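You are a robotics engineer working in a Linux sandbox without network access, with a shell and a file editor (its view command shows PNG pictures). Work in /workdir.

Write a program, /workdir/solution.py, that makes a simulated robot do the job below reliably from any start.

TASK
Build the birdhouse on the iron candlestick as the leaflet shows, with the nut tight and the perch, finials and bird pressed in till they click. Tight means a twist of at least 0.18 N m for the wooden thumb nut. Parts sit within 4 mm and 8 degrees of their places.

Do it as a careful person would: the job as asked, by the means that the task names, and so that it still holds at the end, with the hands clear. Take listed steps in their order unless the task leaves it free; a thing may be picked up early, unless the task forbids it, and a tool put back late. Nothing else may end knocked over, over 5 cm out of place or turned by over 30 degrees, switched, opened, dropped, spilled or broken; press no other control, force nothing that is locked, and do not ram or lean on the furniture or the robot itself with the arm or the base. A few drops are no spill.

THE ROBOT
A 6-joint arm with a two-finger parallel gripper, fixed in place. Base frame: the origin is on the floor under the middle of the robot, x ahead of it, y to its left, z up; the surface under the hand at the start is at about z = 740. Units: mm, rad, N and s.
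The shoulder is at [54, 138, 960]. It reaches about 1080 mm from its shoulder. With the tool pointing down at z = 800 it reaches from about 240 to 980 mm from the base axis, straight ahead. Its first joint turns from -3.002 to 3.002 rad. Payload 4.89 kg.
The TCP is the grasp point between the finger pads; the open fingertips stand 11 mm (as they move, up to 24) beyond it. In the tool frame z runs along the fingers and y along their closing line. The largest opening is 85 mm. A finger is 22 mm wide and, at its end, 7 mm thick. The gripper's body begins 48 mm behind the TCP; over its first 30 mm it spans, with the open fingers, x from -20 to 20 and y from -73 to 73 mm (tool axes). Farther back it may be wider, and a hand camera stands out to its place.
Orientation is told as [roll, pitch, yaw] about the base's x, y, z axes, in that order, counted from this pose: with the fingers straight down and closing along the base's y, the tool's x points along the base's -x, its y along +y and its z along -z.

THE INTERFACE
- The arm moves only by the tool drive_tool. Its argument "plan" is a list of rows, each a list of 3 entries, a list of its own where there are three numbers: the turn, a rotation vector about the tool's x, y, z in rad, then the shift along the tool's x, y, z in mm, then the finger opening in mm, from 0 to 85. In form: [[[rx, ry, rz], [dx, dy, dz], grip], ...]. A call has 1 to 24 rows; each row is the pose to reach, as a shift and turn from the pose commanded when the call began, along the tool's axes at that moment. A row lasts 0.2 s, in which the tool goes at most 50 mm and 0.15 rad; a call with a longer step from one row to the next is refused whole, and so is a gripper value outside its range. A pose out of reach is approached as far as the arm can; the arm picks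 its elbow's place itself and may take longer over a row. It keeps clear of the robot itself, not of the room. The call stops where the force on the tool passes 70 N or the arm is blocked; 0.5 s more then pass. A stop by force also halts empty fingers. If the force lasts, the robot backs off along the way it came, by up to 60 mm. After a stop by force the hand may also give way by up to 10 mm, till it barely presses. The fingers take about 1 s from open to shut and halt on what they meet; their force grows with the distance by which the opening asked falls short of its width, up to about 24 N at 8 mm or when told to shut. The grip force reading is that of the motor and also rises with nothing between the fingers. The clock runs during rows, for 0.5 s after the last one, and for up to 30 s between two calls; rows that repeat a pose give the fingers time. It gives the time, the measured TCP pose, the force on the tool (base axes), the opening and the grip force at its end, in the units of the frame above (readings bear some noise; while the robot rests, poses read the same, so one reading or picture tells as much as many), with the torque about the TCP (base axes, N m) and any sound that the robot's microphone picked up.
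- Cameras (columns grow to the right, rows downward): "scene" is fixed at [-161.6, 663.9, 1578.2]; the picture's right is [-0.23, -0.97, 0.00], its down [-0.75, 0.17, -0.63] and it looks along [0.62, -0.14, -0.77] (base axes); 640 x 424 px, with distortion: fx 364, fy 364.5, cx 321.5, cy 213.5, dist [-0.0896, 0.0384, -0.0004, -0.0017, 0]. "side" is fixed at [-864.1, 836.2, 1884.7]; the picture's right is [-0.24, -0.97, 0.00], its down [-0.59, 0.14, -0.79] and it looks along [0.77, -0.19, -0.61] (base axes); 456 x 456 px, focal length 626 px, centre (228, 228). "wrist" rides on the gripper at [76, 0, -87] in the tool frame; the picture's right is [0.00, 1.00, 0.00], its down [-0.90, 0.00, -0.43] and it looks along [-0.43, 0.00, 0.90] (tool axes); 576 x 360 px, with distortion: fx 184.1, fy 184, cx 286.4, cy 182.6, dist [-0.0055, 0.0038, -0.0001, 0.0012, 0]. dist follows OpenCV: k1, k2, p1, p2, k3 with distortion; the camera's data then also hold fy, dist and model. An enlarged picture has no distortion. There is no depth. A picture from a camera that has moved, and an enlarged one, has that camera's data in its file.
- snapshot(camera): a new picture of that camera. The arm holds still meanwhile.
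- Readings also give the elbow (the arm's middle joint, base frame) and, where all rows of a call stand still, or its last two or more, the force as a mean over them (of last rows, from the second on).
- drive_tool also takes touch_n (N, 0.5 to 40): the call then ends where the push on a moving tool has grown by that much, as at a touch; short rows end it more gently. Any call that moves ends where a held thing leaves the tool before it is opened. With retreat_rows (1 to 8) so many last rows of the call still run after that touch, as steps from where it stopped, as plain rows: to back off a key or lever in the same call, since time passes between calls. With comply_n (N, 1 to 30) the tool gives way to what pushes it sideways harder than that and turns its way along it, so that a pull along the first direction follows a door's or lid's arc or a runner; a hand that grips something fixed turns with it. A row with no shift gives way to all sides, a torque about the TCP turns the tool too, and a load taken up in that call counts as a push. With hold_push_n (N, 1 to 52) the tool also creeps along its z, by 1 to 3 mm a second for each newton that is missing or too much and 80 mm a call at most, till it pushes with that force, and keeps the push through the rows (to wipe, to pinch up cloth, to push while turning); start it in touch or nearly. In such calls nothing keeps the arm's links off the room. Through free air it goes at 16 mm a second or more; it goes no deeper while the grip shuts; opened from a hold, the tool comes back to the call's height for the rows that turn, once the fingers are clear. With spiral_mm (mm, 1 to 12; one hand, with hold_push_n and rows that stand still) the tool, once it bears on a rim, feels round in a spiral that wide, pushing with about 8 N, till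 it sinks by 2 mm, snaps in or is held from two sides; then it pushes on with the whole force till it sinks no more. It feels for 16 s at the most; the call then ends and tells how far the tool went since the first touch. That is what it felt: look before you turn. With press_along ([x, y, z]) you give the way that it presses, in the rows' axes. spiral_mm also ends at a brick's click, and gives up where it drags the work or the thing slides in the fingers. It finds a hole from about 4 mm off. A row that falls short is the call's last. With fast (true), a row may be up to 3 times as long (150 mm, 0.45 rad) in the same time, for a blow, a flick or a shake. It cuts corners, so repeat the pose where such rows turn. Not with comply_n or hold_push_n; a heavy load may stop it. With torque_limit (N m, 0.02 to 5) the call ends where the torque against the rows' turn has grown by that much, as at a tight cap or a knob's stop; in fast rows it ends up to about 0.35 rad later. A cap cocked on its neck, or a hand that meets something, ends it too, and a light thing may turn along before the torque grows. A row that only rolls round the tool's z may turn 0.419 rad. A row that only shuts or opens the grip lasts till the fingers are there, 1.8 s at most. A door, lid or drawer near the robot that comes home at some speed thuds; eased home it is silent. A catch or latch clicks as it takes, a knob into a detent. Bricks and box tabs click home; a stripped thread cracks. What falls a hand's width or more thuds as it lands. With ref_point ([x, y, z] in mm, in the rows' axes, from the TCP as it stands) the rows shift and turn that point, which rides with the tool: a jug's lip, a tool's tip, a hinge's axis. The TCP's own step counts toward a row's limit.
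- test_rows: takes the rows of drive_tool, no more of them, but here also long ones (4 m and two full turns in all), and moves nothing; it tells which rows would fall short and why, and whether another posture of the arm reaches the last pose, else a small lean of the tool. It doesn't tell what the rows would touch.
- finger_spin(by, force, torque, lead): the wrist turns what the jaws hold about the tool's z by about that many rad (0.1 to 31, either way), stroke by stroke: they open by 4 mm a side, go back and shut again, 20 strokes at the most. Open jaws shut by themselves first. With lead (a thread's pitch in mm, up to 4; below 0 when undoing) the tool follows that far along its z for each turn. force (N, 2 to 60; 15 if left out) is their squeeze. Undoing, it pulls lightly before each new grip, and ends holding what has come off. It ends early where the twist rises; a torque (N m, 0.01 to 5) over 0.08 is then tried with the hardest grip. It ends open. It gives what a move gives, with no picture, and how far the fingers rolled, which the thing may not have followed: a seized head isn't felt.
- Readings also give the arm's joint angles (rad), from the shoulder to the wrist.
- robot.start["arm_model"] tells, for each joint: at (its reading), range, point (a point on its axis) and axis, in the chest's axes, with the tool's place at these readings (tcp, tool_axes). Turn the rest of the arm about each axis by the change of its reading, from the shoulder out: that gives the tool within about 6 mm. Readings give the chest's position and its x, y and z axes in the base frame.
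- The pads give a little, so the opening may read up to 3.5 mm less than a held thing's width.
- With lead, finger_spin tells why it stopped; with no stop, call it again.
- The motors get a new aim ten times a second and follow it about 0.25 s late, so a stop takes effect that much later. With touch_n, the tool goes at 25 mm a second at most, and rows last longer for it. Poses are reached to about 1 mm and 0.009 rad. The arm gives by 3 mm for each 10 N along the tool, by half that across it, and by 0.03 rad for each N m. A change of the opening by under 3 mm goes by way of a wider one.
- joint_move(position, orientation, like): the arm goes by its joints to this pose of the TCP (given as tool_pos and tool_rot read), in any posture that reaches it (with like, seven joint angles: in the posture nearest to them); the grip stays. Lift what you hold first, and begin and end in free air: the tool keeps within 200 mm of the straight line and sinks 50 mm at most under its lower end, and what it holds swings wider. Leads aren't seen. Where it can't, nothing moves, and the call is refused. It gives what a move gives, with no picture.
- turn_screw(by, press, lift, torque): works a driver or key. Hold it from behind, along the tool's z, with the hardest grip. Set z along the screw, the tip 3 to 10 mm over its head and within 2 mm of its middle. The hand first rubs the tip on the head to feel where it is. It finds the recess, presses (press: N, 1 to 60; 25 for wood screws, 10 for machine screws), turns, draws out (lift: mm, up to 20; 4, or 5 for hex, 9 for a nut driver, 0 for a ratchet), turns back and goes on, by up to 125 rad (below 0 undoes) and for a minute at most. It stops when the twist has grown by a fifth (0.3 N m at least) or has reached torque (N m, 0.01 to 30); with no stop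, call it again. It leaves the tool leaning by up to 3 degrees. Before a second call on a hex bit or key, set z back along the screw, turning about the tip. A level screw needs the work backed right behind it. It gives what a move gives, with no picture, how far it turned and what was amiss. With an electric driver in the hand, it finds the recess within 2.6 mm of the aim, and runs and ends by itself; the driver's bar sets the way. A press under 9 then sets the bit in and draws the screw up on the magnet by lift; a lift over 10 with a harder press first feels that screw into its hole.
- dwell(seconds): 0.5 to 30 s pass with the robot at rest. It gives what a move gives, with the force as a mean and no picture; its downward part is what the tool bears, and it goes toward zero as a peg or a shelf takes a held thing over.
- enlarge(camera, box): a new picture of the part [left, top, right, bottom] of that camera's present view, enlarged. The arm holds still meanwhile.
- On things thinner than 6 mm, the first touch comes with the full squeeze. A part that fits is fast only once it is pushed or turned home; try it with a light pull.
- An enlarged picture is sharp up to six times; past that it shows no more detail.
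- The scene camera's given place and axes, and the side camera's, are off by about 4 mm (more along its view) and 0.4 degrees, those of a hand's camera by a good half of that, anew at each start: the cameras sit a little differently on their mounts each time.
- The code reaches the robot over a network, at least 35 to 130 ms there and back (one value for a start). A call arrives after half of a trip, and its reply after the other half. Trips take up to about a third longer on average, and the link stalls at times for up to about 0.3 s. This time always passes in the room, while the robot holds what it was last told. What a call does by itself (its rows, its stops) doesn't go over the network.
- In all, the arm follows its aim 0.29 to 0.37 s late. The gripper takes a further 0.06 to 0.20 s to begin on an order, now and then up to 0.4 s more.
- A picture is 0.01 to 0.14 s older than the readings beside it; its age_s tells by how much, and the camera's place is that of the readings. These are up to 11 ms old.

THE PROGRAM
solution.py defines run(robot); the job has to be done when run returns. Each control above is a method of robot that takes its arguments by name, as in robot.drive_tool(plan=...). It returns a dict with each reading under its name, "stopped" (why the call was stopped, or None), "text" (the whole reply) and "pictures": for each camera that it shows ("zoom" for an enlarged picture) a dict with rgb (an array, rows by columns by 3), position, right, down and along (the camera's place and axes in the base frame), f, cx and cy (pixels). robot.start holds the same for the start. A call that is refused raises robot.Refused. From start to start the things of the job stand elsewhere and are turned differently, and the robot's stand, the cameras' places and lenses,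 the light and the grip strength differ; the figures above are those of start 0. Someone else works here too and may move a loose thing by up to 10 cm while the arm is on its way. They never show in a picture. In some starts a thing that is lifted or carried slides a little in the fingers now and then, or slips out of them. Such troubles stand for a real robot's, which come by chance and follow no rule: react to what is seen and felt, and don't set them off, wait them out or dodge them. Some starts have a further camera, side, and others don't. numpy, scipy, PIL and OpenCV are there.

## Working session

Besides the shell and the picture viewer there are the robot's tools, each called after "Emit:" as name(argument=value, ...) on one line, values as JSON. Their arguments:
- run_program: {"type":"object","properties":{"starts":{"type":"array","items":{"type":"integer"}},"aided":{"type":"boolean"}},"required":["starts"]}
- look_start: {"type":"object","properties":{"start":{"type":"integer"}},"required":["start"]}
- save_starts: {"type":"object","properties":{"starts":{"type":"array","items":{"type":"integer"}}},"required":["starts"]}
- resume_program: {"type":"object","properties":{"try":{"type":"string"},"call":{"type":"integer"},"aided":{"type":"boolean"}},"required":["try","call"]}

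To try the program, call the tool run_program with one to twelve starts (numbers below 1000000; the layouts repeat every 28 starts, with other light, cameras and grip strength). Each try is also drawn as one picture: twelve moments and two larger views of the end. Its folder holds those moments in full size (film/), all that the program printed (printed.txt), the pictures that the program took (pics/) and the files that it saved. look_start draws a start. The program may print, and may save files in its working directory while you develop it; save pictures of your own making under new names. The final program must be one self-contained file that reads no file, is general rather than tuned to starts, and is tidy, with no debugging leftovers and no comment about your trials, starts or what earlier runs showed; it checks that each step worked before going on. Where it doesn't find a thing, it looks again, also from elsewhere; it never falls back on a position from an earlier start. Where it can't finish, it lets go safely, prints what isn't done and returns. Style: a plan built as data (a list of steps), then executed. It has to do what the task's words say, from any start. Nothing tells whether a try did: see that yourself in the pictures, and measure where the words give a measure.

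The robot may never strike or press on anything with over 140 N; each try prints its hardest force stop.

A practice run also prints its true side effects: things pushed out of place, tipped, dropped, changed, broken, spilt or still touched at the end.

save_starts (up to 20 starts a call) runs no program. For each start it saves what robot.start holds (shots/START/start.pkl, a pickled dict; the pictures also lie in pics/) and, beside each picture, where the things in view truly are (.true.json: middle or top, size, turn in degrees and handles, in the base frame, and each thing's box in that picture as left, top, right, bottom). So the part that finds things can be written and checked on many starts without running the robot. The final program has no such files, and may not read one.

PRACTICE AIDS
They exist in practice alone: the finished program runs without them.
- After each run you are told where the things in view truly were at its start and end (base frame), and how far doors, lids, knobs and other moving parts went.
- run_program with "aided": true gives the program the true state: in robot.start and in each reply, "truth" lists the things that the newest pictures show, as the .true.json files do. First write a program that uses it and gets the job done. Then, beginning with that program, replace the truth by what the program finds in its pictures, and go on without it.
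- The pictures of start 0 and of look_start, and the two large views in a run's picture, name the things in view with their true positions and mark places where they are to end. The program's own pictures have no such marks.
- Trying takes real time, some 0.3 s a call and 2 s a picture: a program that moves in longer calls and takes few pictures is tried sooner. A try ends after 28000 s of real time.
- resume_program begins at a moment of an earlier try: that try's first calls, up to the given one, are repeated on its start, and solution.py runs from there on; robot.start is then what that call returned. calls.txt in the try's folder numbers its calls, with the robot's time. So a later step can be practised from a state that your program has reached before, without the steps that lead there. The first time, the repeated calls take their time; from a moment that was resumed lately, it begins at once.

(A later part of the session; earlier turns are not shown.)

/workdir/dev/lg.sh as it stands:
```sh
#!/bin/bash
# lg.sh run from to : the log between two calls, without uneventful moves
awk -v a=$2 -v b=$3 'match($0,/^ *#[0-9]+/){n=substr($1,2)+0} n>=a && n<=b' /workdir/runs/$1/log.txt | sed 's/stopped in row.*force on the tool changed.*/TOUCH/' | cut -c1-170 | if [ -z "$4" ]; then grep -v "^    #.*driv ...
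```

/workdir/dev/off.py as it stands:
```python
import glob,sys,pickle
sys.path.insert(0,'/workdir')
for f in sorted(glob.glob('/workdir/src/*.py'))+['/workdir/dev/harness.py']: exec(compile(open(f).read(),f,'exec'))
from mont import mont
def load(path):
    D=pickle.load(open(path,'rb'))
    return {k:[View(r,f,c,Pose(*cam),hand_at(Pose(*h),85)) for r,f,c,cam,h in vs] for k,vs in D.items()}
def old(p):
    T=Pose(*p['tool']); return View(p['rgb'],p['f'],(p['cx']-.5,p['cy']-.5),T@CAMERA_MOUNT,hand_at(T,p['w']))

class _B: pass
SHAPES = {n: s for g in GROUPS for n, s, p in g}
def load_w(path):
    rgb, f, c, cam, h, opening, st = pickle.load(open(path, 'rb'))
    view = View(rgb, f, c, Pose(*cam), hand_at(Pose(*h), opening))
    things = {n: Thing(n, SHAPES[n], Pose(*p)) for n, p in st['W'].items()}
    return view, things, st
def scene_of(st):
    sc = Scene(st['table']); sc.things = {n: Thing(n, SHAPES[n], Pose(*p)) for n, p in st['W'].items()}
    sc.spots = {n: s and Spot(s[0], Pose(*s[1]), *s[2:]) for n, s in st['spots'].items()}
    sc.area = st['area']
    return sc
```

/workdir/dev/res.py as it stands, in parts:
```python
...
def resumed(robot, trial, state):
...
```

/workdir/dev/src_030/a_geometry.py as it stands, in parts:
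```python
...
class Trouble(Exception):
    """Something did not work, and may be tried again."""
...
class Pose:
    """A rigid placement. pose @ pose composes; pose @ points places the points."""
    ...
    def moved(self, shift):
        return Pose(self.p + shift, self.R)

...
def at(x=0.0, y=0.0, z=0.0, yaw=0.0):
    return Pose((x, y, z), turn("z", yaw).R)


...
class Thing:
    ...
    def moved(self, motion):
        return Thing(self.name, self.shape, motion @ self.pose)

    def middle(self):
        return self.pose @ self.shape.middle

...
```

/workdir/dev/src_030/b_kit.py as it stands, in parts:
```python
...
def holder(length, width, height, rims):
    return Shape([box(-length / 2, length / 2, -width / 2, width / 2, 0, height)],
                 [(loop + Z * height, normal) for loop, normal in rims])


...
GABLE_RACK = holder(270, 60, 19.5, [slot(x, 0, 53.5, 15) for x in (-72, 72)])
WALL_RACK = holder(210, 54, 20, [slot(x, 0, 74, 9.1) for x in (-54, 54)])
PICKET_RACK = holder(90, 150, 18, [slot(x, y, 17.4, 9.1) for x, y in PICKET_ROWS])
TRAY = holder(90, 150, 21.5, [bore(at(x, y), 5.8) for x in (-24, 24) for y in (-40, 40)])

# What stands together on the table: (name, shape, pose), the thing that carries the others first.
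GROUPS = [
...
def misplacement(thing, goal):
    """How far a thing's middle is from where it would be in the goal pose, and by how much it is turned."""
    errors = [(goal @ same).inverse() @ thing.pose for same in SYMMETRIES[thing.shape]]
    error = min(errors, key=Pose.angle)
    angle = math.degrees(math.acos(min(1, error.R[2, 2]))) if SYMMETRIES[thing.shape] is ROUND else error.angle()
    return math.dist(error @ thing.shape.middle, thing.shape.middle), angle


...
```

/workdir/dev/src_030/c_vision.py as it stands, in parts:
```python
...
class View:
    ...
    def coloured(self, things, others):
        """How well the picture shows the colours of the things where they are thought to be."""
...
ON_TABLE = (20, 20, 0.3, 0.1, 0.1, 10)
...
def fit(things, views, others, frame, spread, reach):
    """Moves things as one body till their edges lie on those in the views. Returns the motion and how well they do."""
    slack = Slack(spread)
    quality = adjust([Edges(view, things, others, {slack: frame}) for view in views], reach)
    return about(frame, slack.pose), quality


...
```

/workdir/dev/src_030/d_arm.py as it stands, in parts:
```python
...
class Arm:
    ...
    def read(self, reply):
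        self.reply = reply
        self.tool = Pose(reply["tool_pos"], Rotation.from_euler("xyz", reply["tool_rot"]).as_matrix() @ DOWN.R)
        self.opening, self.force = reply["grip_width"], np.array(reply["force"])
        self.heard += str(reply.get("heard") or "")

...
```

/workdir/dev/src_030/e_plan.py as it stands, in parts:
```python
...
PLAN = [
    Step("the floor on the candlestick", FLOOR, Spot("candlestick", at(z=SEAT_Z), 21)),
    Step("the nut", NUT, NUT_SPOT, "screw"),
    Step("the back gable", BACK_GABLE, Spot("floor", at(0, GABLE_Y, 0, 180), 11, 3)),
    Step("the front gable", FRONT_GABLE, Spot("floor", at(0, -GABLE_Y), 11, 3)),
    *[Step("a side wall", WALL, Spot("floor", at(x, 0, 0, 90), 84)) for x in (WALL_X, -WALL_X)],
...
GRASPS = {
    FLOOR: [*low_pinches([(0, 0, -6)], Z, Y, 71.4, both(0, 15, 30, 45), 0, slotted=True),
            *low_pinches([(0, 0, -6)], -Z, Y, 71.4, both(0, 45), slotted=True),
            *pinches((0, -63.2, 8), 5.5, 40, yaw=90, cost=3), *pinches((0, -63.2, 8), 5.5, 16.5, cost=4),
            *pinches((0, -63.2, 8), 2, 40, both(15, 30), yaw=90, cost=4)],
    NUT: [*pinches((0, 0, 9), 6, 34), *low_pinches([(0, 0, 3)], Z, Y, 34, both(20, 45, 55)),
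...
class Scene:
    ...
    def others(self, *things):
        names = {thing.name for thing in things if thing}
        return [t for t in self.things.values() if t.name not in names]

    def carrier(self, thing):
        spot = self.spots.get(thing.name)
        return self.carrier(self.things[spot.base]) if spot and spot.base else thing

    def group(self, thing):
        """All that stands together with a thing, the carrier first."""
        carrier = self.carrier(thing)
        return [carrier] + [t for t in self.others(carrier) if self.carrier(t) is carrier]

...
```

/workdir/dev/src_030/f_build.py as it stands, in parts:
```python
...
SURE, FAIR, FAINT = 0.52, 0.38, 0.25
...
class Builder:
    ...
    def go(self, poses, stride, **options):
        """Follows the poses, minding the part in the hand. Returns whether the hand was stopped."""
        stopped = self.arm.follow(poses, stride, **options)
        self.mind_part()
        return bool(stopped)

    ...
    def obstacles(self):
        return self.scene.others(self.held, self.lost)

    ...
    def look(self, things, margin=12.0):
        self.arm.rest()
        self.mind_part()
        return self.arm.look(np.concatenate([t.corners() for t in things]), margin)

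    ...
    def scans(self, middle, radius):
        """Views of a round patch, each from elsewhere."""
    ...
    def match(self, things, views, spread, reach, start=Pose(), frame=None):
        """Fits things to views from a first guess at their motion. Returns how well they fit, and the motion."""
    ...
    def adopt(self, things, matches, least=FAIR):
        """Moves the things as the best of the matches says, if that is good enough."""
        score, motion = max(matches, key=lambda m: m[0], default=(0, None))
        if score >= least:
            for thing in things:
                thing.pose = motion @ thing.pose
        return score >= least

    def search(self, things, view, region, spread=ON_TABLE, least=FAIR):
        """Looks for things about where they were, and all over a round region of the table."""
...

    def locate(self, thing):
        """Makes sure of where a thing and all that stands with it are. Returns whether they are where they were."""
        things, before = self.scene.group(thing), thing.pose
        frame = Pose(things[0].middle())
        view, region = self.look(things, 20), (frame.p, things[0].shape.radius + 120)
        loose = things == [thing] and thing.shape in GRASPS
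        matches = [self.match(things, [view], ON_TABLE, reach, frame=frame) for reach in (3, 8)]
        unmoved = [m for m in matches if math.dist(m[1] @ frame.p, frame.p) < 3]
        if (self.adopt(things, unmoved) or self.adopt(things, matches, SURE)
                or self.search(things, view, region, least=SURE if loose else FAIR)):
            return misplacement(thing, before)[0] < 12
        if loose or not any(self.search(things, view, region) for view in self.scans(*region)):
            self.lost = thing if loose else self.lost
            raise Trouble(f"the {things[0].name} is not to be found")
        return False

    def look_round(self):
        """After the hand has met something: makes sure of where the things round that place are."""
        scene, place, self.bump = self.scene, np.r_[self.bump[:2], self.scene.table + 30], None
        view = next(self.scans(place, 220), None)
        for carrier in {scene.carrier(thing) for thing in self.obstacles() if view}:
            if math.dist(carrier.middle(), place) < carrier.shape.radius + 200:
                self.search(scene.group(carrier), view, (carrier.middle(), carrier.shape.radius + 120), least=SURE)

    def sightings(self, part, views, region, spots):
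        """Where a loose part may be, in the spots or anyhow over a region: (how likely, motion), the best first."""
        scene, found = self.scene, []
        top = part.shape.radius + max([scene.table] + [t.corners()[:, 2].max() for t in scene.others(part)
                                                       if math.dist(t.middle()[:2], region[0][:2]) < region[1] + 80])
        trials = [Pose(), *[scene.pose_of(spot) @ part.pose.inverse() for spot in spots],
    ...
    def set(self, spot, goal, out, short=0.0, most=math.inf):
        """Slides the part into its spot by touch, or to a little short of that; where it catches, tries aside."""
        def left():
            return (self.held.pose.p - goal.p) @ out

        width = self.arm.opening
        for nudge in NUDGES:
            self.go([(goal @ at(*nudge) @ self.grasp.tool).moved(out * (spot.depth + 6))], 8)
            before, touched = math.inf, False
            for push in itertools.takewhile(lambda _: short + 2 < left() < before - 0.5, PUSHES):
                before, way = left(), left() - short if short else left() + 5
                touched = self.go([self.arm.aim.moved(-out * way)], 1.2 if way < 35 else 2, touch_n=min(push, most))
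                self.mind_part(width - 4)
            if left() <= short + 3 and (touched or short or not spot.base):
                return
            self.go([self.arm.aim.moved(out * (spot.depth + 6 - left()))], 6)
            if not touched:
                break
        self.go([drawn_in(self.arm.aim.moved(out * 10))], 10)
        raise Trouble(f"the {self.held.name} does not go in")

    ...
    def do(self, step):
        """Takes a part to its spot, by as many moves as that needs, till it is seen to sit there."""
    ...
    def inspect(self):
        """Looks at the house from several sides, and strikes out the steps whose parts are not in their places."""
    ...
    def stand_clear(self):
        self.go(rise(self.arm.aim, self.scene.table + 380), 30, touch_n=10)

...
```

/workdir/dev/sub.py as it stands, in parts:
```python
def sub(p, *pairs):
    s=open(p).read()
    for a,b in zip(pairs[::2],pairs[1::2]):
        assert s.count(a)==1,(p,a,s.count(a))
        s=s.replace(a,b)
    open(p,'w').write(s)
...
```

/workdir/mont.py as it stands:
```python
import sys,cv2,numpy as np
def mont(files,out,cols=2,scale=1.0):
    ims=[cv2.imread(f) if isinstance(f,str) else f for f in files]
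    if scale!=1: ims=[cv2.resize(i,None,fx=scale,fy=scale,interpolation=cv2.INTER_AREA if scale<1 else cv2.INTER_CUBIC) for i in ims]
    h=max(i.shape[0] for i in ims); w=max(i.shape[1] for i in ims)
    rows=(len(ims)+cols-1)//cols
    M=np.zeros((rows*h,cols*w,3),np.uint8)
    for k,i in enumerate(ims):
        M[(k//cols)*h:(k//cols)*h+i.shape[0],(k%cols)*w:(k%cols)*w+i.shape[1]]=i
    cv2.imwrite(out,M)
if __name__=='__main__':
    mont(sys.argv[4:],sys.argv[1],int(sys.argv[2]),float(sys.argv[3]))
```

```bash
cd /workdir; dev/lg.sh 030_start88 125 185 | cut -c1-150; echo; dev/lg.sh 030_start69 165 220 | cut -c1-150
```

```text
  v20 check back gable ok 0.79 0.79 | 0.3 -0.0 -0.3 / -0.0 -0.0 -0.0
  check True 0.4 0.1
STEP 3 call 128
PICK front gable -> floor cost 0.9 off 0 lean -0 w12 play 0 real 770
  v21 locate gable rack ok 0.72 0.72 | -0.3 0.0 0.1 / 0.0 0.0 0.0
    #134 t370.1 drive 4 {'touch_n': 6} p[384.8, 788.7, 881.1] F[-0.1, -0.6, -0.4] w28.0   
  v22 pick front gable ok 0.78 | -0.8 0.5 0.0 / 0.1 0.1 -0.2
  v24 examine front gable ok 0.75 | 0.6 0.9 0.2 / 0.5 0.1 0.0
  snug 0.93 of 0.96
  v25 locate candlestick ok 0.80 0.80 | -0.0 -0.2 0.3 / -0.1 -0.1 0.0
  snug 0.87 of 0.93
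  v26 refine candlestick ok 0.76 | 0.5 0.2 0.1 / 0.0 -0.1 0.0
  lined up for floor
    #156 t395.4 drive 19 {'touch_n': 5} p[507.4, 594.9, 955.5] F[0.0, 0.1, 0.1] w11.8 TOUCH
    #157 t396.8 drive 11 {'touch_n': 5} p[507.8, 594.9, 954.6] F[-0.5, 1.0, -1.8] w11.8 TOUCH
    #158 t399.6 drive 10 {'touch_n': 8} p[507.1, 594.5, 947.0] F[1.0, -0.8, 6.5] w11.8   
  !! set Trouble the front gable does not go in
  v28 examine front gable ok 0.75 | -0.9 0.4 -0.1 / 0.2 0.5 -0.0
  snug 0.70 of 0.93
  v29 locate candlestick ok 0.79 0.79 | -0.3 -0.3 0.0 / -0.0 0.0 -0.0
  snug 0.88 of 0.70
  v30 refine candlestick ok 0.77 | -0.2 0.2 -0.0 / 0.0 0.0 0.0
  lined up for floor
    #178 t421.4 drive 19 {'touch_n': 5} p[507.3, 594.6, 955.7] F[0.5, 0.5, 0.2] w11.8 TOUCH
    #179 t424.3 drive 11 {'touch_n': 5} p[507.6, 595.0, 947.4] F[1.6, 0.9, 0.9] w11.8 TOUCH
  left 0.4 0.9 -0.5 / 0.3 0.3 -0.1
  v31 check front gable ok 0.90 0.90 | -0.0 -0.0 -0.6 / 0.2 0.2 -0.0
  check True 0.7 0.3
STEP 4 call 183
PICK wall 1 -> floor cost 0.9 off 0 lean -0 w6 play 0 real 874

  v31 examine front gable ok 0.61 | 2.3 0.9 0.2 / 0.5 -0.6 0.0
  snug 0.33 of 0.67
  v32 locate candlestick ok 0.73 0.73 | 0.2 -0.3 0.3 / -0.1 -0.0 0.0
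  snug 0.45 of 0.33
  v33 refine candlestick ok 0.73 | -0.1 -0.1 0.0 / -0.1 -0.0 0.0
  lined up for floor
    #189 t449.7 drive 19 {'touch_n': 5} p[546.9, 646.5, 955.0] F[0.6, -0.5, -0.1] w11.9 TOUCH
    #190 t451.2 drive 11 {'touch_n': 5} p[547.3, 645.9, 954.9] F[0.4, -0.5, 0.9] w11.9 TOUCH
    #193 t456.1 drive 18 {'touch_n': 5} p[548.3, 646.3, 955.0] F[0.0, -0.4, -0.7] w11.9 TOUCH
    #194 t457.6 drive 11 {'touch_n': 5} p[548.1, 646.8, 953.9] F[1.1, -2.1, -2.1] w11.9 TOUCH
    #195 t460.3 drive 10 {'touch_n': 8} p[548.7, 647.0, 946.5] F[-0.7, -4.5, 5.1] w11.9   
  !! set Trouble the front gable does not go in
  v35 examine front gable ok 0.82 | -1.7 -1.7 0.3 / -1.2 0.4 0.0
  snug 0.93 of 0.33
  v36 locate candlestick ok 0.75 0.75 | 0.1 0.4 -0.0 / 0.0 0.0 -0.0
  snug 0.94 of 0.93
  v37 refine candlestick ok 0.72 | -0.2 -0.4 0.1 / -0.0 0.0 -0.0
  lined up for floor
    #214 t480.4 drive 19 {'touch_n': 5} p[546.1, 646.8, 954.2] F[0.6, 0.7, -1.2] w11.9 TOUCH
    #215 t483.2 drive 10 {'touch_n': 5} p[546.4, 646.3, 946.6] F[-0.6, 0.9, 0.5] w11.9 TOUCH
  left -0.6 0.3 -0.7 / -0.0 0.1 -0.0
  v38 check front gable ok 0.92 0.92 | 0.0 0.6 -0.4 / 0.3 -0.0 0.1
  check True 0.5 0.3
STEP 4 call 219
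PICK wall 1 -> floor cost 0.9 off 0 lean -0 w6 play 0 real 925
```

```bash
cd /workdir; dev/lg.sh 030_start27 385 450 | cut -c1-130; echo; dev/lg.sh 030_start87 465 525 | cut -c1-130
```

```text
    #385 t770.0 drive 5 {'touch_n': 6} p[657.8, 305.9, 800.6] F[-0.1, -0.5, 0.0] w21.9   
  v68 pick picket 5 ok 0.93 | -0.1 -0.2 -0.0 / -0.1 -0.0 0.0
  v70 examine picket 5 ok 0.84 | 2.1 0.1 -0.2 / 0.1 -2.3 0.0
  snug 0.76 of 0.22
  v71 locate candlestick ok 0.66 0.66 | 0.3 -0.3 0.3 / -0.0 0.0 -0.0
  snug 0.79 of 0.76
  v72 refine candlestick ok 0.64 | 0.2 0.2 -0.2 / 0.0 -0.1 -0.0
  lined up for floor
    #407 t798.3 drive 17 {'touch_n': 5} p[411.5, 423.6, 879.3] F[-1.9, 1.5, 0.3] w6.1 TOUCH
    #408 t799.7 drive 10 {'touch_n': 5} p[411.3, 423.8, 879.4] F[-0.7, 2.4, 0.4] w6.1 TOUCH
    #411 t804.4 drive 17 {'touch_n': 5} p[409.1, 422.8, 881.2] F[0.7, 0.7, 1.2] w6.1 TOUCH
    #412 t805.6 drive 12 {'touch_n': 5} p[409.5, 423.6, 881.2] F[-0.6, -0.5, 0.7] w6.1 TOUCH
    #415 t810.7 drive 17 {'touch_n': 5} p[410.4, 425.4, 877.9] F[-1.1, 1.2, 0.4] w6.1 TOUCH
    #416 t812.0 drive 9 {'touch_n': 5} p[410.4, 425.4, 877.5] F[-0.7, 0.5, -1.1] w6.1 TOUCH
    #419 t817.0 drive 18 {'touch_n': 5} p[411.2, 424.3, 878.9] F[-0.3, -0.3, 0.3] w6.1 TOUCH
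    #420 t818.5 drive 10 {'touch_n': 5} p[411.1, 424.4, 878.9] F[-0.7, 1.2, 0.9] w6.1 TOUCH
    #423 t823.1 drive 17 {'touch_n': 5} p[411.3, 423.5, 880.0] F[-0.2, 1.1, 0.6] w6.1 TOUCH
    #424 t824.7 drive 11 {'touch_n': 5} p[411.6, 424.1, 879.9] F[-0.9, 0.4, 0.7] w6.1 TOUCH
  !! set Trouble the picket 5 does not go in
  v74 examine picket 5 ok 0.53 0.79 0.78 0.78 0.78 | -3.1 0.2 1.0 / 0.1 4.2 0.0
  snug 0.81 of 0.76
  v75 locate candlestick ok 0.60 0.60 | 0.0 -0.0 -0.1 / -0.0 0.0 0.1
  snug 0.89 of 0.81
  v76 refine candlestick ok 0.61 | -0.3 -0.1 -0.1 / 0.0 -0.0 0.0
  lined up for floor
    #444 t852.7 drive 16 {'touch_n': 5} p[413.4, 425.9, 878.7] F[0.5, 0.7, 0.8] w6.1 TOUCH
    #445 t854.2 drive 11 {'touch_n': 5} p[413.4, 425.9, 878.6] F[0.8, -0.5, -0.5] w6.1 TOUCH
    #448 t858.8 drive 17 {'touch_n': 5} p[413.1, 425.3, 878.9] F[2.3, 1.3, 1.5] w6.1 TOUCH
    #449 t860.4 drive 11 {'touch_n': 5} p[412.6, 425.3, 879.1] F[2.3, 2.0, 0.6] w6.1 TOUCH

    #465 t855.8 drive 10 {'touch_n': 5} p[441.7, 520.6, 870.6] F[0.7, 1.5, -0.3] w6.1 TOUCH
  left 0.5 0.9 -0.7 / -0.1 0.2 -0.1
  v83 check picket 5 ok 0.97 0.97 | -0.4 -0.6 0.0 / 0.7 -0.4 -0.2
  check True 1.0 0.8
STEP 10 call 469
PICK picket 2 -> floor cost 2.0 off 25 lean -0 w6 play 0 real 1465
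  v84 locate picket rack ok 0.66 0.66 | 0.3 -0.0 -0.0 / 0.0 0.0 -0.1
    #475 t868.3 drive 4 {'touch_n': 6} p[661.0, 261.2, 800.2] F[0.7, -0.3, 0.2] w22.0   
  v85 pick picket 2 ok 0.99 | -0.2 0.1 0.0 / -0.1 -0.1 0.0
  v87 examine picket 2 ok 0.88 | 0.0 -0.0 1.7 / -0.1 0.4 -0.0
  snug 0.69 of 0.57
  v88 locate candlestick ok 0.52 0.56 | -0.2 -0.7 0.1 / -0.1 -0.1 -0.5
  snug 0.65 of 0.69
  v89 refine candlestick ok 0.56 | 0.1 -0.1 -0.0 / -0.0 -0.0 0.0
  lined up for floor
    #500 t909.4 drive 16 {'touch_n': 5} p[368.7, 591.8, 869.4] F[-0.7, -0.8, 4.2] w5.8   
  !! set Trouble the picket 2 does not go in
  v91 examine picket 2 ok 0.79 | 1.0 -0.0 1.2 / 0.0 -1.0 0.0
  snug 0.00 of 0.69
  v92 locate candlestick ok 0.55 0.55 | -0.0 0.0 0.1 / -0.0 -0.0 -0.0
  snug 0.72 of 0.00
  v93 refine candlestick ok 0.54 | -0.1 -0.0 -0.0 / 0.0 0.0 -0.0
  lined up for floor
    #520 t933.4 drive 18 {'touch_n': 5} p[369.2, 591.6, 870.0] F[0.4, -0.5, -0.4] w5.8 TOUCH
  left 0.1 0.4 -0.5 / -0.0 0.2 -0.3
  v94 check picket 2 ok 1.00 1.00 | -0.3 0.1 -0.1 / 0.0 -0.0 -0.1
  check True 0.3 0.1
STEP 11 call 524
PICK picket 4 -> floor cost 1.1 off 0 lean -0 w6 play 0 real 1554
```

```bash
cd /workdir; dev/lg.sh 030_start90 325 425 | cut -c1-130; echo; dev/lg.sh 030_start90 508 568 | cut -c1-130;  dev/lg.sh 030_start90 636 710 | cut -c1-130
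```

```text
  v56 locate candlestick ok 0.45 0.45 | -0.4 -0.9 -0.3 / -0.1 -0.0 0.3
    #330 t725.5 drive 4 {'touch_n': 8} p[487.2, 452.9, 891.7] F[-0.2, 0.1, 0.5] w6.1   
  snug 0.97 of 0.99
  v57 refine candlestick ok 0.58 | -0.4 0.2 -0.0 / -0.2 0.1 0.1
  lined up for floor
    #336 t731.7 drive 17 {'touch_n': 5} p[489.3, 453.3, 874.6] F[-1.0, -0.7, 0.3] w6.1 TOUCH
    #337 t733.3 drive 10 {'touch_n': 5} p[489.1, 452.9, 874.3] F[-0.4, 0.1, 0.5] w6.1 TOUCH
    #340 t738.1 drive 17 {'touch_n': 5} p[492.8, 454.6, 876.4] F[-0.9, 0.7, 1.7] w6.1 TOUCH
    #341 t739.5 drive 11 {'touch_n': 5} p[492.9, 453.9, 876.6] F[-0.7, -0.1, 0.4] w6.1 TOUCH
    #344 t744.1 drive 18 {'touch_n': 5} p[488.6, 453.1, 874.0] F[1.7, 1.6, -1.8] w6.1 TOUCH
    #345 t745.5 drive 9 {'touch_n': 5} p[488.6, 453.1, 874.4] F[0.6, 0.2, -0.8] w6.1 TOUCH
    #348 t750.5 drive 18 {'touch_n': 5} p[489.9, 452.6, 874.9] F[-0.6, 0.6, -0.6] w6.1 TOUCH
    #349 t751.9 drive 10 {'touch_n': 5} p[489.7, 452.8, 874.3] F[-0.7, 1.1, 0.9] w6.1 TOUCH
    #350 t753.3 drive 10 {'touch_n': 8} p[489.5, 452.8, 874.3] F[-1.2, 1.7, 1.0] w6.1 TOUCH
    #353 t758.2 drive 17 {'touch_n': 5} p[489.8, 454.7, 875.3] F[-0.2, 0.4, 1.5] w6.1 TOUCH
    #354 t759.5 drive 11 {'touch_n': 5} p[490.0, 454.5, 875.1] F[-3.1, 0.3, 1.2] w6.1 TOUCH
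  !! set Trouble the picket 6 does not go in
    #357 t765.3 drive 3 {'touch_n': 8} p[487.7, 454.6, 963.0] F[0.5, 0.2, -0.2] w6.1   
  v59 examine picket 6 ok 0.91 | 0.4 -0.1 0.6 / -0.2 -0.1 0.2
  snug 0.97 of 0.99
  v60 locate candlestick ok 0.53 0.53 | 0.1 -0.5 -0.5 / -0.2 -0.0 -0.0
  snug 0.92 of 0.97
  v61 refine candlestick ok 0.58 | -0.0 -0.2 0.2 / -0.1 0.0 -0.1
  lined up for floor
    #379 t811.8 drive 17 {'touch_n': 5} p[489.5, 454.3, 874.8] F[-0.2, 0.1, -0.2] w6.1 TOUCH
    #380 t813.1 drive 11 {'touch_n': 5} p[489.4, 454.1, 874.7] F[-1.6, -0.1, 1.1] w6.1 TOUCH
    #383 t817.6 drive 17 {'touch_n': 5} p[491.9, 452.9, 876.7] F[0.4, -0.1, 0.2] w6.1 TOUCH
    #384 t818.8 drive 12 {'touch_n': 5} p[492.0, 453.3, 876.6] F[-0.1, 0.6, 1.1] w6.1 TOUCH
    #387 t824.9 drive 17 {'touch_n': 5} p[488.3, 452.7, 867.8] F[2.1, 0.9, 1.1] w6.1 TOUCH
  left 0.5 -1.2 0.2 / 0.7 0.1 -0.4
  v62 check picket 6 FAIL 0.11 0.10 | 0.0 0.0 0.0 / -0.0 0.0 -0.0
  check False 0.0 0.0
RECOVER picket 6 489.4 470.1 817.6 / -0.2 0.1 -78.1
  v66 pin_down picket 6 ok 1.00 0.99 0.99 0.66 0.63 | -1.1 0.0 -0.3 / -2.4 0.1 -179.8
  v70 settle picket 6 FAIL  | 0.0 0.0 0.0 / -0.0 0.0 0.0
  v74 pin_down candlestick ok 0.64 0.61 | -0.3 -1.8 0.2 / -0.4 -0.0 0.3
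RECOVERED found picket 6 at [486. 469. 844.] up [-0.   -0.09  1.  ] in floor
STEP 8 call 420
PICK picket 3 -> floor cost 3.7 off 45 lean -0 w6 play 0 real 1457
  v75 locate picket rack ok 0.72 0.72 | -0.2 -0.3 -0.0 / -0.0 0.1 -0.0

  v88 check picket 5 ok 0.98 0.98 | -0.1 -0.4 -0.0 / 0.2 0.5 0.1
  check True 0.6 0.6
STEP 10 call 511
PICK picket 2 -> floor cost 2.0 off 15 lean -0 w6 play 0 real 1655
  v89 locate picket rack ok 0.66 0.65 | 0.3 -0.1 0.0 / 0.0 0.0 -0.1
    #517 t1046.3 drive 5 {'touch_n': 6} p[818.0, 233.4, 801.6] F[-0.1, -0.8, 0.2] w22.1   
  v90 pick picket 2 ok 0.98 | -0.1 -0.3 0.0 / -0.0 0.0 0.1
  v92 examine picket 2 ok 0.85 | -0.0 0.1 0.3 / 0.1 -0.1 0.0
  snug 0.89 of 0.99
  v93 locate candlestick ok 0.56 0.56 | -0.6 -0.7 0.1 / -0.1 0.0 -0.1
  snug 0.95 of 0.89
  v94 refine candlestick ok 0.52 | -0.1 0.2 -0.0 / 0.1 0.0 -0.0
  lined up for floor
    #541 t1079.8 drive 17 {'touch_n': 5} p[471.4, 533.6, 879.8] F[2.9, -0.2, 1.5] w5.8 TOUCH
    #542 t1081.2 drive 10 {'touch_n': 5} p[471.9, 533.3, 878.7] F[2.8, -0.1, -1.7] w5.8 TOUCH
    #543 t1083.8 drive 9 {'touch_n': 8} p[472.0, 533.5, 872.7] F[1.9, -1.8, 6.7] w5.8   
  !! set Trouble the picket 2 does not go in
  v96 examine picket 2 ok 0.87 | 0.4 0.0 0.1 / 0.0 -0.5 0.0
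  snug 0.80 of 0.89
  v97 locate candlestick ok 0.57 0.57 | 0.3 -0.1 0.1 / -0.1 -0.1 0.1
  snug 0.83 of 0.80
  v98 refine candlestick ok 0.55 | -0.2 0.3 -0.0 / 0.1 -0.0 -0.1
  lined up for floor
    #563 t1110.3 drive 17 {'touch_n': 5} p[473.1, 532.9, 873.0] F[-1.0, 0.0, 0.2] w5.8 TOUCH
  left 0.4 0.5 -0.6 / -0.1 0.0 -0.2
  v99 check picket 2 ok 0.97 0.97 | 0.0 0.1 -0.1 / 0.4 0.2 -0.4
  check True 0.2 0.6
STEP 11 call 567
PICK picket 4 -> floor cost 1.2 off 0 lean -0 w6 play 0 real 1796
    #636 t1222.2 drive 17 {'touch_n': 5} p[471.8, 549.8, 870.3] F[-0.4, 0.5, 0.5] w6.0 TOUCH
  left -0.7 0.2 -1.0 / -0.1 -0.0 -0.3
  v113 check picket 1 ok 0.94 0.95 | 0.1 0.3 -0.0 / 0.1 -0.1 0.0
  check True 0.2 0.1
STEP 13 call 640
PICK roof -> floor cost 0.9 off 0 lean 0 w19 play 0 real 1921
  v114 locate roof ok 0.74 0.74 | -0.0 0.1 -0.1 / -0.0 0.1 -0.1
    #648 t1243.2 drive 5 {'touch_n': 6} p[714.1, 386.7, 837.2] F[0.4, -0.3, 0.1] w34.6   
  v115 pick roof FAIL 0.06 | 0.0 0.0 0.0 / -0.0 -0.0 0.0
  !! pick Trouble the roof could not be grasped
RECOVER roof 714.1 387.0 739.6 / -0.0 0.0 51.7
  v119 pin_down roof ok 0.65 | 0.1 -0.1 -0.3 / -0.0 -0.2 0.1
  v123 settle roof ok 0.64 0.64 | -0.0 -0.1 -0.2 / -0.1 -0.0 0.1
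  v127 pin_down picket rack ok 0.67 0.67 | 0.4 -0.1 -0.2 / 0.0 -0.0 0.0
RECOVERED found roof at [668. 316. 786.] up [-0.  0.  1.] in None
PICK roof -> floor cost 0.9 off 0 lean 0 w19 play 0 real 2098
  v128 locate roof ok 0.71 0.71 | 0.1 0.7 0.1 / 0.0 0.0 -0.0
```

```bash
cd /workdir; cat dev/res.py dev/x4.py; cat > dev/c7.py <<'EOF'
exec(open('/workdir/dev/off.py').read())
import re,os
rows=collections.defaultdict(list)
rng=np.random.default_rng(0)
for d in ['runs/030_start84/','runs/030_start90/','runs/029_start62/','runs/029_start65/']:
    L=open(d+'log.txt').read().split('\n'); last=0; seen=0
    for l in L:
        m=re.match(r'\s+#(\d+)',l)
        if m: last=int(m[1])
        m=re.match(r'\s+v\d+ locate (.* rack|tray) (ok|FAIL) (\S+)',l)
        if not m or not os.path.exists(d+f'w{last+2:04d}.pkl') or last>940: continue
        view,things,st=load_w(d+f'w{last+2:04d}.pkl'); sc=scene_of(st); h=sc.things[m[1]]; G=sc.group(h)
        def q(start):
            fr=start@Pose(h.middle())
            return max(fit([h.moved(start)],[view],sc.others(h),fr,ON_TABLE,r)[1]*0.894 for r in (3,8))
        false=max(q(Pose(at(yaw=a)@(X*rng.uniform(25,80)))) for a in range(0,360,60))
        print(d[5:-1],last,m[1],m[2],m[3],'bare %.2f false %.2f'%(q(Pose()),false),[round(float(view.coloured([t],sc.others())),2) for t in G[1:]])
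EOF
python3 dev/c7.py
```

```text
# ---- resume helper
def resumed(robot, trial, state):
    start = int(trial.split('start')[1])
    st = _pk.load(open(f'/workdir/runs/{trial}/{state}', 'rb'))
    st = st[-1] if isinstance(st, tuple) else st
    pics = _pk.load(open(f'/workdir/shots/{start}/start.pkl', 'rb'))['pictures'] if _os.path.exists(f'/workdir/shots/{start}') else _pk.load(open(f'/workdir/runs/{trial}/pics.pkl', 'rb'))
    spy = Spy(robot); spy.start = dict(robot.start, pictures=pics)
    b = Builder(spy); restore(b, st)
    b.arm.aim = b.arm.tool
    if b.held: b.held.pose = b.arm.tool @ b.grasp.tool.inverse()
    return b
def run(robot):
    try: experiment(robot)
    except (Trouble, Failure) as e: print('GAVE UP', e)
    except Exception: print(_tb.format_exc()[-900:])
    print('calls', _CALLS[0], 'real %.0f' % (_time.time() - _T0))


def experiment(robot):
    b = resumed(robot, '024_start2', STATE); arm, sc = b.arm, b.scene
    floor = sc.things['floor']
    for name, opening, ds in (('y', 12, (-1.5, 0.7, 1.5, 2.5, 4, 6, 9, 13, 18)), ('x', 12, (-1.5, 0.7, 2, 4, 7, 10)), ('y', 50, (-1.5, 0.7, 2.5, 6, 9, 13, 18))):
        arm.grip = opening
        def tool(d, z):
            off = opening / 2 + 6.6 if name == 'y' else 11
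            ways = [floor.pose @ at(-76 - off - d, -20, z + fingertip(opening), yaw) @ DOWN for yaw in ((90, 270) if name == 'y' else (0, 180))]
            return min(ways, key=posture_cost)
        b.travel(tool(0, 50)); b.locate(floor); b.refine(floor)
        out = []
        for d in ds:
            b.go([tool(d, 8)], 15); b.go([tool(d, 3)], 5); b.go([tool(d, 3)], 5)
            hit = b.go([tool(d, -55)], 2.5, touch_n=3)
            loc = floor.pose.inverse() @ arm.tool.p
            off = arm.opening / 2 + 6.6 if name == 'y' else 11
            out.append('%.1f:%.1f%s' % (-76 - off - loc[0], fingertip(arm.opening) - loc[2], '' if hit else '*'))
            b.go([Pose(np.r_[arm.tool.p[:2], tool(d, 8).p[2]], arm.aim.R)], 15)
        print(name, opening, ' '.join(out))
STATE='step02_98.pkl'
030_start84 202 gable rack ok 0.63 bare 0.55 false 0.35 [1.0, 1.0]
030_start84 238 gable rack ok 0.74 bare 0.69 false 0.24 [1.0]
030_start84 286 wall rack ok 0.80 bare 0.70 false 0.32 [1.0, 0.97]
030_start84 321 wall rack ok 0.76 bare 0.71 false 0.23 [1.0]
030_start84 364 wall rack ok 0.79 bare 0.78 false 0.19 [1.0]
030_start84 401 tray ok 0.50 bare 0.72 false 0.15 [1.0, 1.0, 0.8, 0.0]
030_start84 445 picket rack ok 0.73 bare 0.57 false 0.20 [1.0, 1.0, 0.98, 1.0, 0.99, 0.93]
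030_start84 479 picket rack ok 0.71 bare 0.56 false 0.19 [1.0, 1.0, 0.94, 1.0, 1.0]
030_start84 665 picket rack ok 0.60 bare 0.43 false 0.18 [1.0, 1.0, 1.0, 1.0]
030_start84 699 picket rack ok 0.66 bare 0.53 false 0.23 [1.0, 1.0, 1.0]
030_start84 737 picket rack ok 0.75 bare 0.62 false 0.17 [1.0, 1.0]
030_start84 770 picket rack ok 0.62 bare 0.54 false 0.17 [1.0]
030_start84 842 tray ok 0.44 bare 0.71 false 0.18 [1.0, 0.8, 0.0]
030_start84 879 tray FAIL 0.02 bare 0.67 false 0.13 [0.0, 0.0]
030_start84 879 tray FAIL 0.02 bare 0.67 false 0.12 [0.0, 0.0]
030_start84 905 tray FAIL 0.02 bare 0.65 false 0.15 [0.0, 0.0]
030_start84 905 tray FAIL 0.02 bare 0.65 false 0.15 [0.0, 0.0]
030_start84 933 tray FAIL 0.02 bare 0.64 false 0.16 [0.0, 0.0]
030_start84 933 tray FAIL 0.02 bare 0.64 false 0.21 [0.0, 0.0]
030_start90 103 gable rack ok 0.78 bare 0.57 false 0.18 [0.91, 1.0]
030_start90 110 gable rack ok 0.46 bare 0.60 false 0.22 [0.92, 1.0]
030_start90 117 gable rack ok 0.71 bare 0.57 false 0.31 [0.82, 0.98]
030_start90 157 gable rack ok 0.72 bare 0.66 false 0.21 [1.0]
030_start90 190 wall rack ok 0.64 bare 0.61 false 0.24 [0.85, 1.0]
030_start90 225 wall rack ok 0.72 bare 0.67 false 0.21 [0.98]
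030_start90 263 tray ok 0.74 bare 0.73 false 0.25 [1.0, 1.0, 1.0, 1.0]
030_start90 308 picket rack ok 0.78 bare 0.59 false 0.34 [0.95, 0.98, 0.98, 0.95, 0.99, 1.0]
030_start90 422 picket rack ok 0.72 bare 0.54 false 0.19 [0.95, 1.0, 1.0, 0.98, 0.96]
030_start90 476 picket rack ok 0.69 bare 0.56 false 0.31 [0.97, 0.94, 0.93, 0.78]
030_start90 513 picket rack ok 0.66 bare 0.53 false 0.21 [0.99, 0.88, 0.94]
030_start90 571 picket rack ok 0.73 bare 0.59 false 0.34 [1.0, 1.0]
030_start90 607 picket rack ok 0.62 bare 0.53 false 0.27 [1.0]
030_start90 741 tray ok 0.78 bare 0.77 false 0.27 [1.0, 0.8, 1.0]
030_start90 782 tray ok 0.59 bare 0.54 false 0.19 [1.0, 0.97]
030_start90 819 tray ok 0.62 bare 0.59 false 0.20 [1.0]
029_start62 109 gable rack ok 0.71 bare 0.69 false 0.24 [0.88, 1.0]
029_start62 116 gable rack ok 0.47 bare 0.84 false 0.24 [0.79, 1.0]
029_start62 123 gable rack ok 0.47 bare 0.54 false 0.23 [0.96, 1.0]
029_start62 161 gable rack ok 0.68 bare 0.59 false 0.17 [0.99]
029_start62 194 wall rack ok 0.72 bare 0.65 false 0.20 [1.0, 1.0]
029_start62 234 wall rack ok 0.66 bare 0.62 false 0.23 [1.0, 1.0]
029_start62 269 wall rack ok 0.84 bare 0.74 false 0.22 [1.0]
029_start62 307 tray ok 0.75 bare 0.74 false 0.17 [1.0, 1.0, 1.0, 1.0]
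029_start62 354 picket rack ok 0.63 bare 0.53 false 0.21 [1.0, 1.0, 0.85, 1.0, 0.99, 0.88]
029_start62 390 picket rack ok 0.65 bare 0.51 false 0.41 [1.0, 1.0, 0.97, 1.0, 1.0]
029_start62 425 picket rack ok 0.60 bare 0.43 false 0.21 [1.0, 1.0, 1.0, 1.0]
029_start62 459 picket rack ok 0.65 bare 0.53 false 0.43 [1.0, 1.0, 1.0]
029_start62 494 picket rack ok 0.73 bare 0.59 false 0.25 [1.0, 1.0]
029_start62 542 picket rack ok 0.60 bare 0.52 false 0.33 [1.0]
029_start62 628 tray ok 0.79 bare 0.77 false 0.20 [1.0, 0.8, 0.99]
029_start62 679 tray ok 0.62 bare 0.60 false 0.22 [1.0, 0.79]
029_start62 719 tray ok 0.66 bare 0.65 false 0.17 [0.88]
029_start65 104 gable rack ok 0.73 bare 0.69 false 0.51 [0.9, 0.97]
029_start65 111 gable rack ok 0.42 bare 0.71 false 0.46 [0.91, 1.0]
029_start65 117 gable rack ok 0.57 bare 0.31 false 0.34 [0.5, 0.99]
029_start65 154 gable rack ok 0.78 bare 0.71 false 0.16 [1.0]
029_start65 189 wall rack ok 0.77 bare 0.69 false 0.25 [0.97, 1.0]
029_start65 222 wall rack ok 0.67 bare 0.59 false 0.24 [1.0]
029_start65 257 tray ok 0.73 bare 0.64 false 0.28 [0.99, 1.0, 0.99, 1.0]
029_start65 300 picket rack ok 0.75 bare 0.62 false 0.28 [1.0, 1.0, 0.97, 1.0, 0.99, 0.9]
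029_start65 332 picket rack ok 0.73 bare 0.53 false 0.33 [1.0, 1.0, 0.92, 1.0, 1.0]
029_start65 371 picket rack ok 0.60 bare 0.46 false 0.33 [1.0, 1.0, 1.0, 1.0]
029_start65 403 picket rack ok 0.70 bare 0.58 false 0.28 [1.0, 1.0, 1.0]
029_start65 442 picket rack ok 0.75 bare 0.61 false 0.31 [1.0, 1.0]
029_start65 474 picket rack ok 0.63 bare 0.54 false 0.20 [1.0]
029_start65 544 tray ok 0.84 bare 0.78 false 0.15 [1.0, 0.99, 0.8]
029_start65 581 tray ok 0.64 bare 0.59 false 0.28 [1.0, 0.98]
029_start65 618 tray ok 0.61 bare 0.61 false 0.38 [1.0]
```

```bash
cd /workdir; cat > /tmp/ed.py <<'EOF'
exec(open('dev/sub.py').read())
s=open('src/f_build.py').read()
a=s.index('    def locate(self, thing):'); b=s.index('    def look_round(self):')
s=s[:a]+'''    def locate(self, thing):
        """Makes sure of where a thing and all that stands with it are. Returns whether they are where they were."""
        things, before = self.scene.group(thing), thing.pose
        frame = Pose(things[0].middle())
        view, region = self.look(things, 20), (frame.p, things[0].shape.radius + 120)
        loose = things == [thing] and thing.shape in GRASPS
        matches = [self.match(things, [view], ON_TABLE, reach, frame=frame) for reach in (3, 8)]
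        unmoved = [m for m in matches if math.dist(m[1] @ frame.p, frame.p) < 3]
        found = (self.adopt(things, unmoved) or self.adopt(things, matches, SURE)
                 or self.search(things, view, region, least=SURE if loose else FAIR))
        if things[0].shape in HOLDERS:
            found = self.take_stock(things, view, found)
        if found:
            return misplacement(thing, before)[0] < 12 and self.scene.carrier(thing) is things[0]
        if loose or not any(self.search(things, view, region) for view in self.scans(*region)):
            self.lost = thing if thing.shape in GRASPS and not self.held else self.lost
            raise Trouble(f"the {things[0].name} is not to be found")
        return False

    def take_stock(self, things, view, found):
        """Counts as loose the parts that do not show in their holder. Returns whether the holder is found."""
        holder, *parts = things
        found = found or self.adopt(things, [self.match([holder], [view], ON_TABLE, r) for r in (3, 8, 14)], SURE)
        for part in parts:
            if found and view.coloured([part], self.obstacles()) < FAINT:
                self.scene.spots[part.name] = None
        return found

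'''+s[b:]
open('src/f_build.py','w').write(s)
sub('src/f_build.py','''                touched = self.go([self.arm.aim.moved(-out * way)], 1.2 if way < 35 else 2, touch_n=min(push, most))
''','''                touched = self.go([self.arm.aim.moved(-out * way)], 1.2 if way < 35 else 2, touch_n=min(push, most))
                touched = touched or self.arm.force @ out > 3
''')
sub('src/b_kit.py','''for x in (-24, 24) for y in (-40, 40)])
''','''for x in (-24, 24) for y in (-40, 40)])
HOLDERS = (GABLE_RACK, WALL_RACK, PICKET_RACK, TRAY)
''')
EOF
python3 /tmp/ed.py; cat > dev/x5.py <<'EOF'


def experiment(robot):
    b = resumed(robot, '030_start84', 'step15_877.pkl')
    for step in PLAN[15:]: b.do(step)
    b.inspect(); b.stand_clear(); print('built', len(b.built))
EOF
./mk.sh dev/res.py dev/x5.py; ls shots | tr '\n' ' '; sed -n 875,880p runs/030_start84/calls.txt | cut -c1-120
```

```text
0 1 10 11 12 13 2 3 4 5 6 7 8 9 875 1608.1 s drive_tool
876 1609.2 s dwell
877 1609.3 s enlarge
878 1612.3 s drive_tool
879 1614.9 s drive_tool
880 1616.0 s dwell
```

Emit:
save_starts(starts=[84])

```text
shots/84: start.pkl, pics/000_scene.true.json, pics/000_wrist.true.json, pics/000_side.true.json
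```

Emit:
resume_program(try="030_start84", call=877)

```text
start 84: the program ran to its end; ended at 1983 s after 204 calls; force stops 0; side effects: none; picture: runs/032_start84/film.png
truly, at the start (base frame, mm): iron candlestick middle [453.0, 491.0, 787.0], turned -29.0 degrees; birdhouse floor middle [267.0, 565.0, 753.0], turned -39.0 degrees; plain back gable middle [273.0, 825.0, 815.0], turned -49.0 degrees; front gable middle [367.0, 715.0, 816.0], turned -49.0 degrees; side wall middle [606.0, 518.0, 784.0], turned -41.0 degrees; side wall middle [688.0, 447.0, 784.0], turned -41.0 degrees; birdhouse roof middle [501.0, 308.0, 786.0], turned -132.0 degrees; fence picket middle [688.0, 313.0, 773.0], turned -42.0 degrees; fence picket middle [722.0, 350.0, 773.0], turned -42.0 degrees; fence picket middle [756.0, 386.0, 773.0], turned -42.0 degrees; fence picket middle [724.0, 280.0, 773.0], turned -42.0 degrees; fence picket middle [757.0, 317.0, 773.0], turned -42.0 degrees; fence picket middle [791.0, 354.0, 773.0], turned -42.0 degrees; wooden thumb nut middle [498.0, 632.0, 749.0], turned -141.0 degrees; pine perch middle [103.0, 710.0, 777.0], turned -72.0 degrees; ridge finial middle [179.0, 734.0, 774.0], turned -72.0 degrees
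truly, at the end (base frame, mm): iron candlestick middle [453.0, 491.0, 787.0], turned -29.0 degrees; birdhouse floor middle [443.0, 471.0, 828.0], turned -29.0 degrees; plain back gable middle [472.0, 526.0, 882.0], turned 152.0 degrees; front gable middle [435.0, 456.0, 883.0], turned -29.0 degrees; side wall middle [489.0, 472.0, 865.0], turned 61.0 degrees; side wall middle [419.0, 511.0, 865.0], turned 61.0 degrees; birdhouse roof middle [453.0, 491.0, 929.0], turned -28.0 degrees; fence picket middle [425.0, 400.0, 844.0], turned -28.0 degrees; fence picket middle [444.0, 389.0, 844.0], turned -29.0 degrees; fence picket middle [463.0, 378.0, 844.0], turned -29.0 degrees; fence picket middle [392.0, 417.0, 844.0], turned -29.0 degrees; fence picket middle [372.0, 428.0, 844.0], turned 151.0 degrees; fence picket middle [353.0, 439.0, 844.0], turned 151.0 degrees; wooden thumb nut middle [453.0, 491.0, 836.0], turned -134.0 degrees; pine perch middle [424.0, 436.0, 867.0], turned 179.0 degrees; ridge finial middle [429.0, 447.0, 987.0], turned 22.0 degrees
#4 pick Trouble the finial 2 has been moved
#8 locate Trouble the finial 2 is not to be found
#70 found finial 2 at [172. 820. 748.] up [1.   0.   0.03] in None
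#114 locate Trouble the bird is not to be found
#141 found bird at [174. 726. 774.] up [ 0.05 -0.98 -0.19] in None
built 17
calls 204 real 2456
```

```bash
cd /workdir; ls runs | tail -4; grep -E 'STEP|PICK|!!|RECOV|DRAG|check|inspect|snap|FAIL' runs/032_start84/log.txt | cut -c1-150; grep -n 'take_stock\|force @ out > 3' src/f_build.py
```

```text
030_start88
030_start89
030_start90
032_start84
STEP 15 call 0
PICK finial 2 -> roof cost 0.1 off 0 lean -0 w17 play 0 real 1898
  v1 locate tray FAIL 0.02 0.02 | 0.0 0.0 0.0 / -0.0 -0.0 -0.0
  v2 locate tray FAIL 0.02 0.02 | 0.0 0.0 0.0 / -0.0 -0.0 -0.0
  v3 search tray FAIL  | 0.0 0.0 0.0 / -0.0 -0.0 -0.0
  !! pick Trouble the finial 2 has been moved
PICK finial 2 -> roof cost 0.1 off 0 lean -0 w17 play 0 real 1909
  v5 locate finial 2 FAIL 0.00 | 0.0 0.0 0.0 / -0.0 -0.0 0.0
  v6 locate finial 2 FAIL 0.00 0.04 | 0.0 0.0 0.0 / -0.0 -0.0 0.0
  v7 search finial 2 FAIL  | 0.0 0.0 0.0 / -0.0 -0.0 0.0
  !! locate Trouble the finial 2 is not to be found
RECOVER finial 2 178.8 734.5 762.2 / 0.1 0.0 -72.5
RECOVERED found finial 2 at [172. 820. 748.] up [1.   0.   0.03] in None
PICK finial 2 -> roof cost 4.8 off 2 lean 0 w17 play 0 real 2094
    #104 t1812.6 drive 1  p[440.1, 429.6, 991.0] F[-0.7, 0.2, 0.9] w16.8  snap 
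  v27 check finial 2 ok 0.71 0.71 | 0.2 -0.8 0.1 / -0.1 -0.2 -0.1
  check True 0.8 0.2
STEP 16 call 108
PICK bird -> roof cost 0.2 off 0 lean 0 w23 play 0 real 2177
  v28 locate bird FAIL 0.01 0.01 | 0.0 0.0 0.0 / 0.0 0.0 0.0
  v29 locate bird FAIL 0.01 0.01 | 0.0 0.0 0.0 / 0.0 0.0 0.0
  v30 search bird FAIL  | 0.0 0.0 0.0 / 0.0 0.0 0.0
  !! locate Trouble the bird is not to be found
RECOVER bird 193.2 688.7 762.2 / 0.1 -0.0 17.5
RECOVERED found bird at [174. 726. 774.] up [ 0.05 -0.98 -0.19] in None
PICK bird -> roof cost 6.0 off 11 lean -2 w57 play 0 real 2277
    #188 t1957.5 drive 1  p[442.0, 479.6, 1006.1] F[-0.4, 0.3, 2.8] w58.0  snap 
  v53 check bird ok 0.85 0.81 | -1.3 -0.4 0.2 / 0.6 -0.3 0.1
  check True 1.5 0.7
  v56 inspect candlestick ok 0.60 | -0.1 1.3 -0.1 / 0.2 0.0 -0.4
  v59 inspect floor ok 0.53 | -0.0 -0.0 -0.3 / -0.0 0.2 -0.0
  v62 inspect perch ok 0.65 | -0.3 -0.2 0.2 / -0.5 -0.1 -0.0
  v65 inspect picket 6 ok 0.82 | -0.1 0.4 -0.1 / -0.2 0.1 -0.6
  v68 inspect picket 3 ok 0.86 | -0.1 -0.1 -0.1 / -0.9 0.4 -0.8
  v71 inspect picket 5 ok 0.73 | -0.0 -0.7 -0.4 / -1.2 0.1 -0.6
  v74 inspect picket 2 ok 0.80 | -0.3 0.0 -0.0 / -0.1 0.2 -0.5
  v77 inspect picket 4 ok 0.66 | -0.1 -0.2 -0.3 / -0.7 0.2 -0.7
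  v80 inspect picket 1 ok 0.92 | 0.0 0.2 -0.0 / -0.2 0.2 -0.5
  v83 inspect roof ok 0.73 | 0.2 -1.4 -0.1 / -0.3 -0.1 0.2
  v86 inspect finial 1 ok 0.70 | -0.4 -0.8 -0.1 / -0.3 0.3 0.0
  v89 inspect finial 2 ok 0.67 | 0.0 -0.4 0.8 / -0.4 0.1 0.0
  v92 inspect bird ok 0.78 | 0.1 -0.0 0.3 / -0.1 -0.2 0.5
172:            found = self.take_stock(things, view, found)
180:    def take_stock(self, things, view, found):
463:                touched = touched or self.arm.force @ out > 3
```

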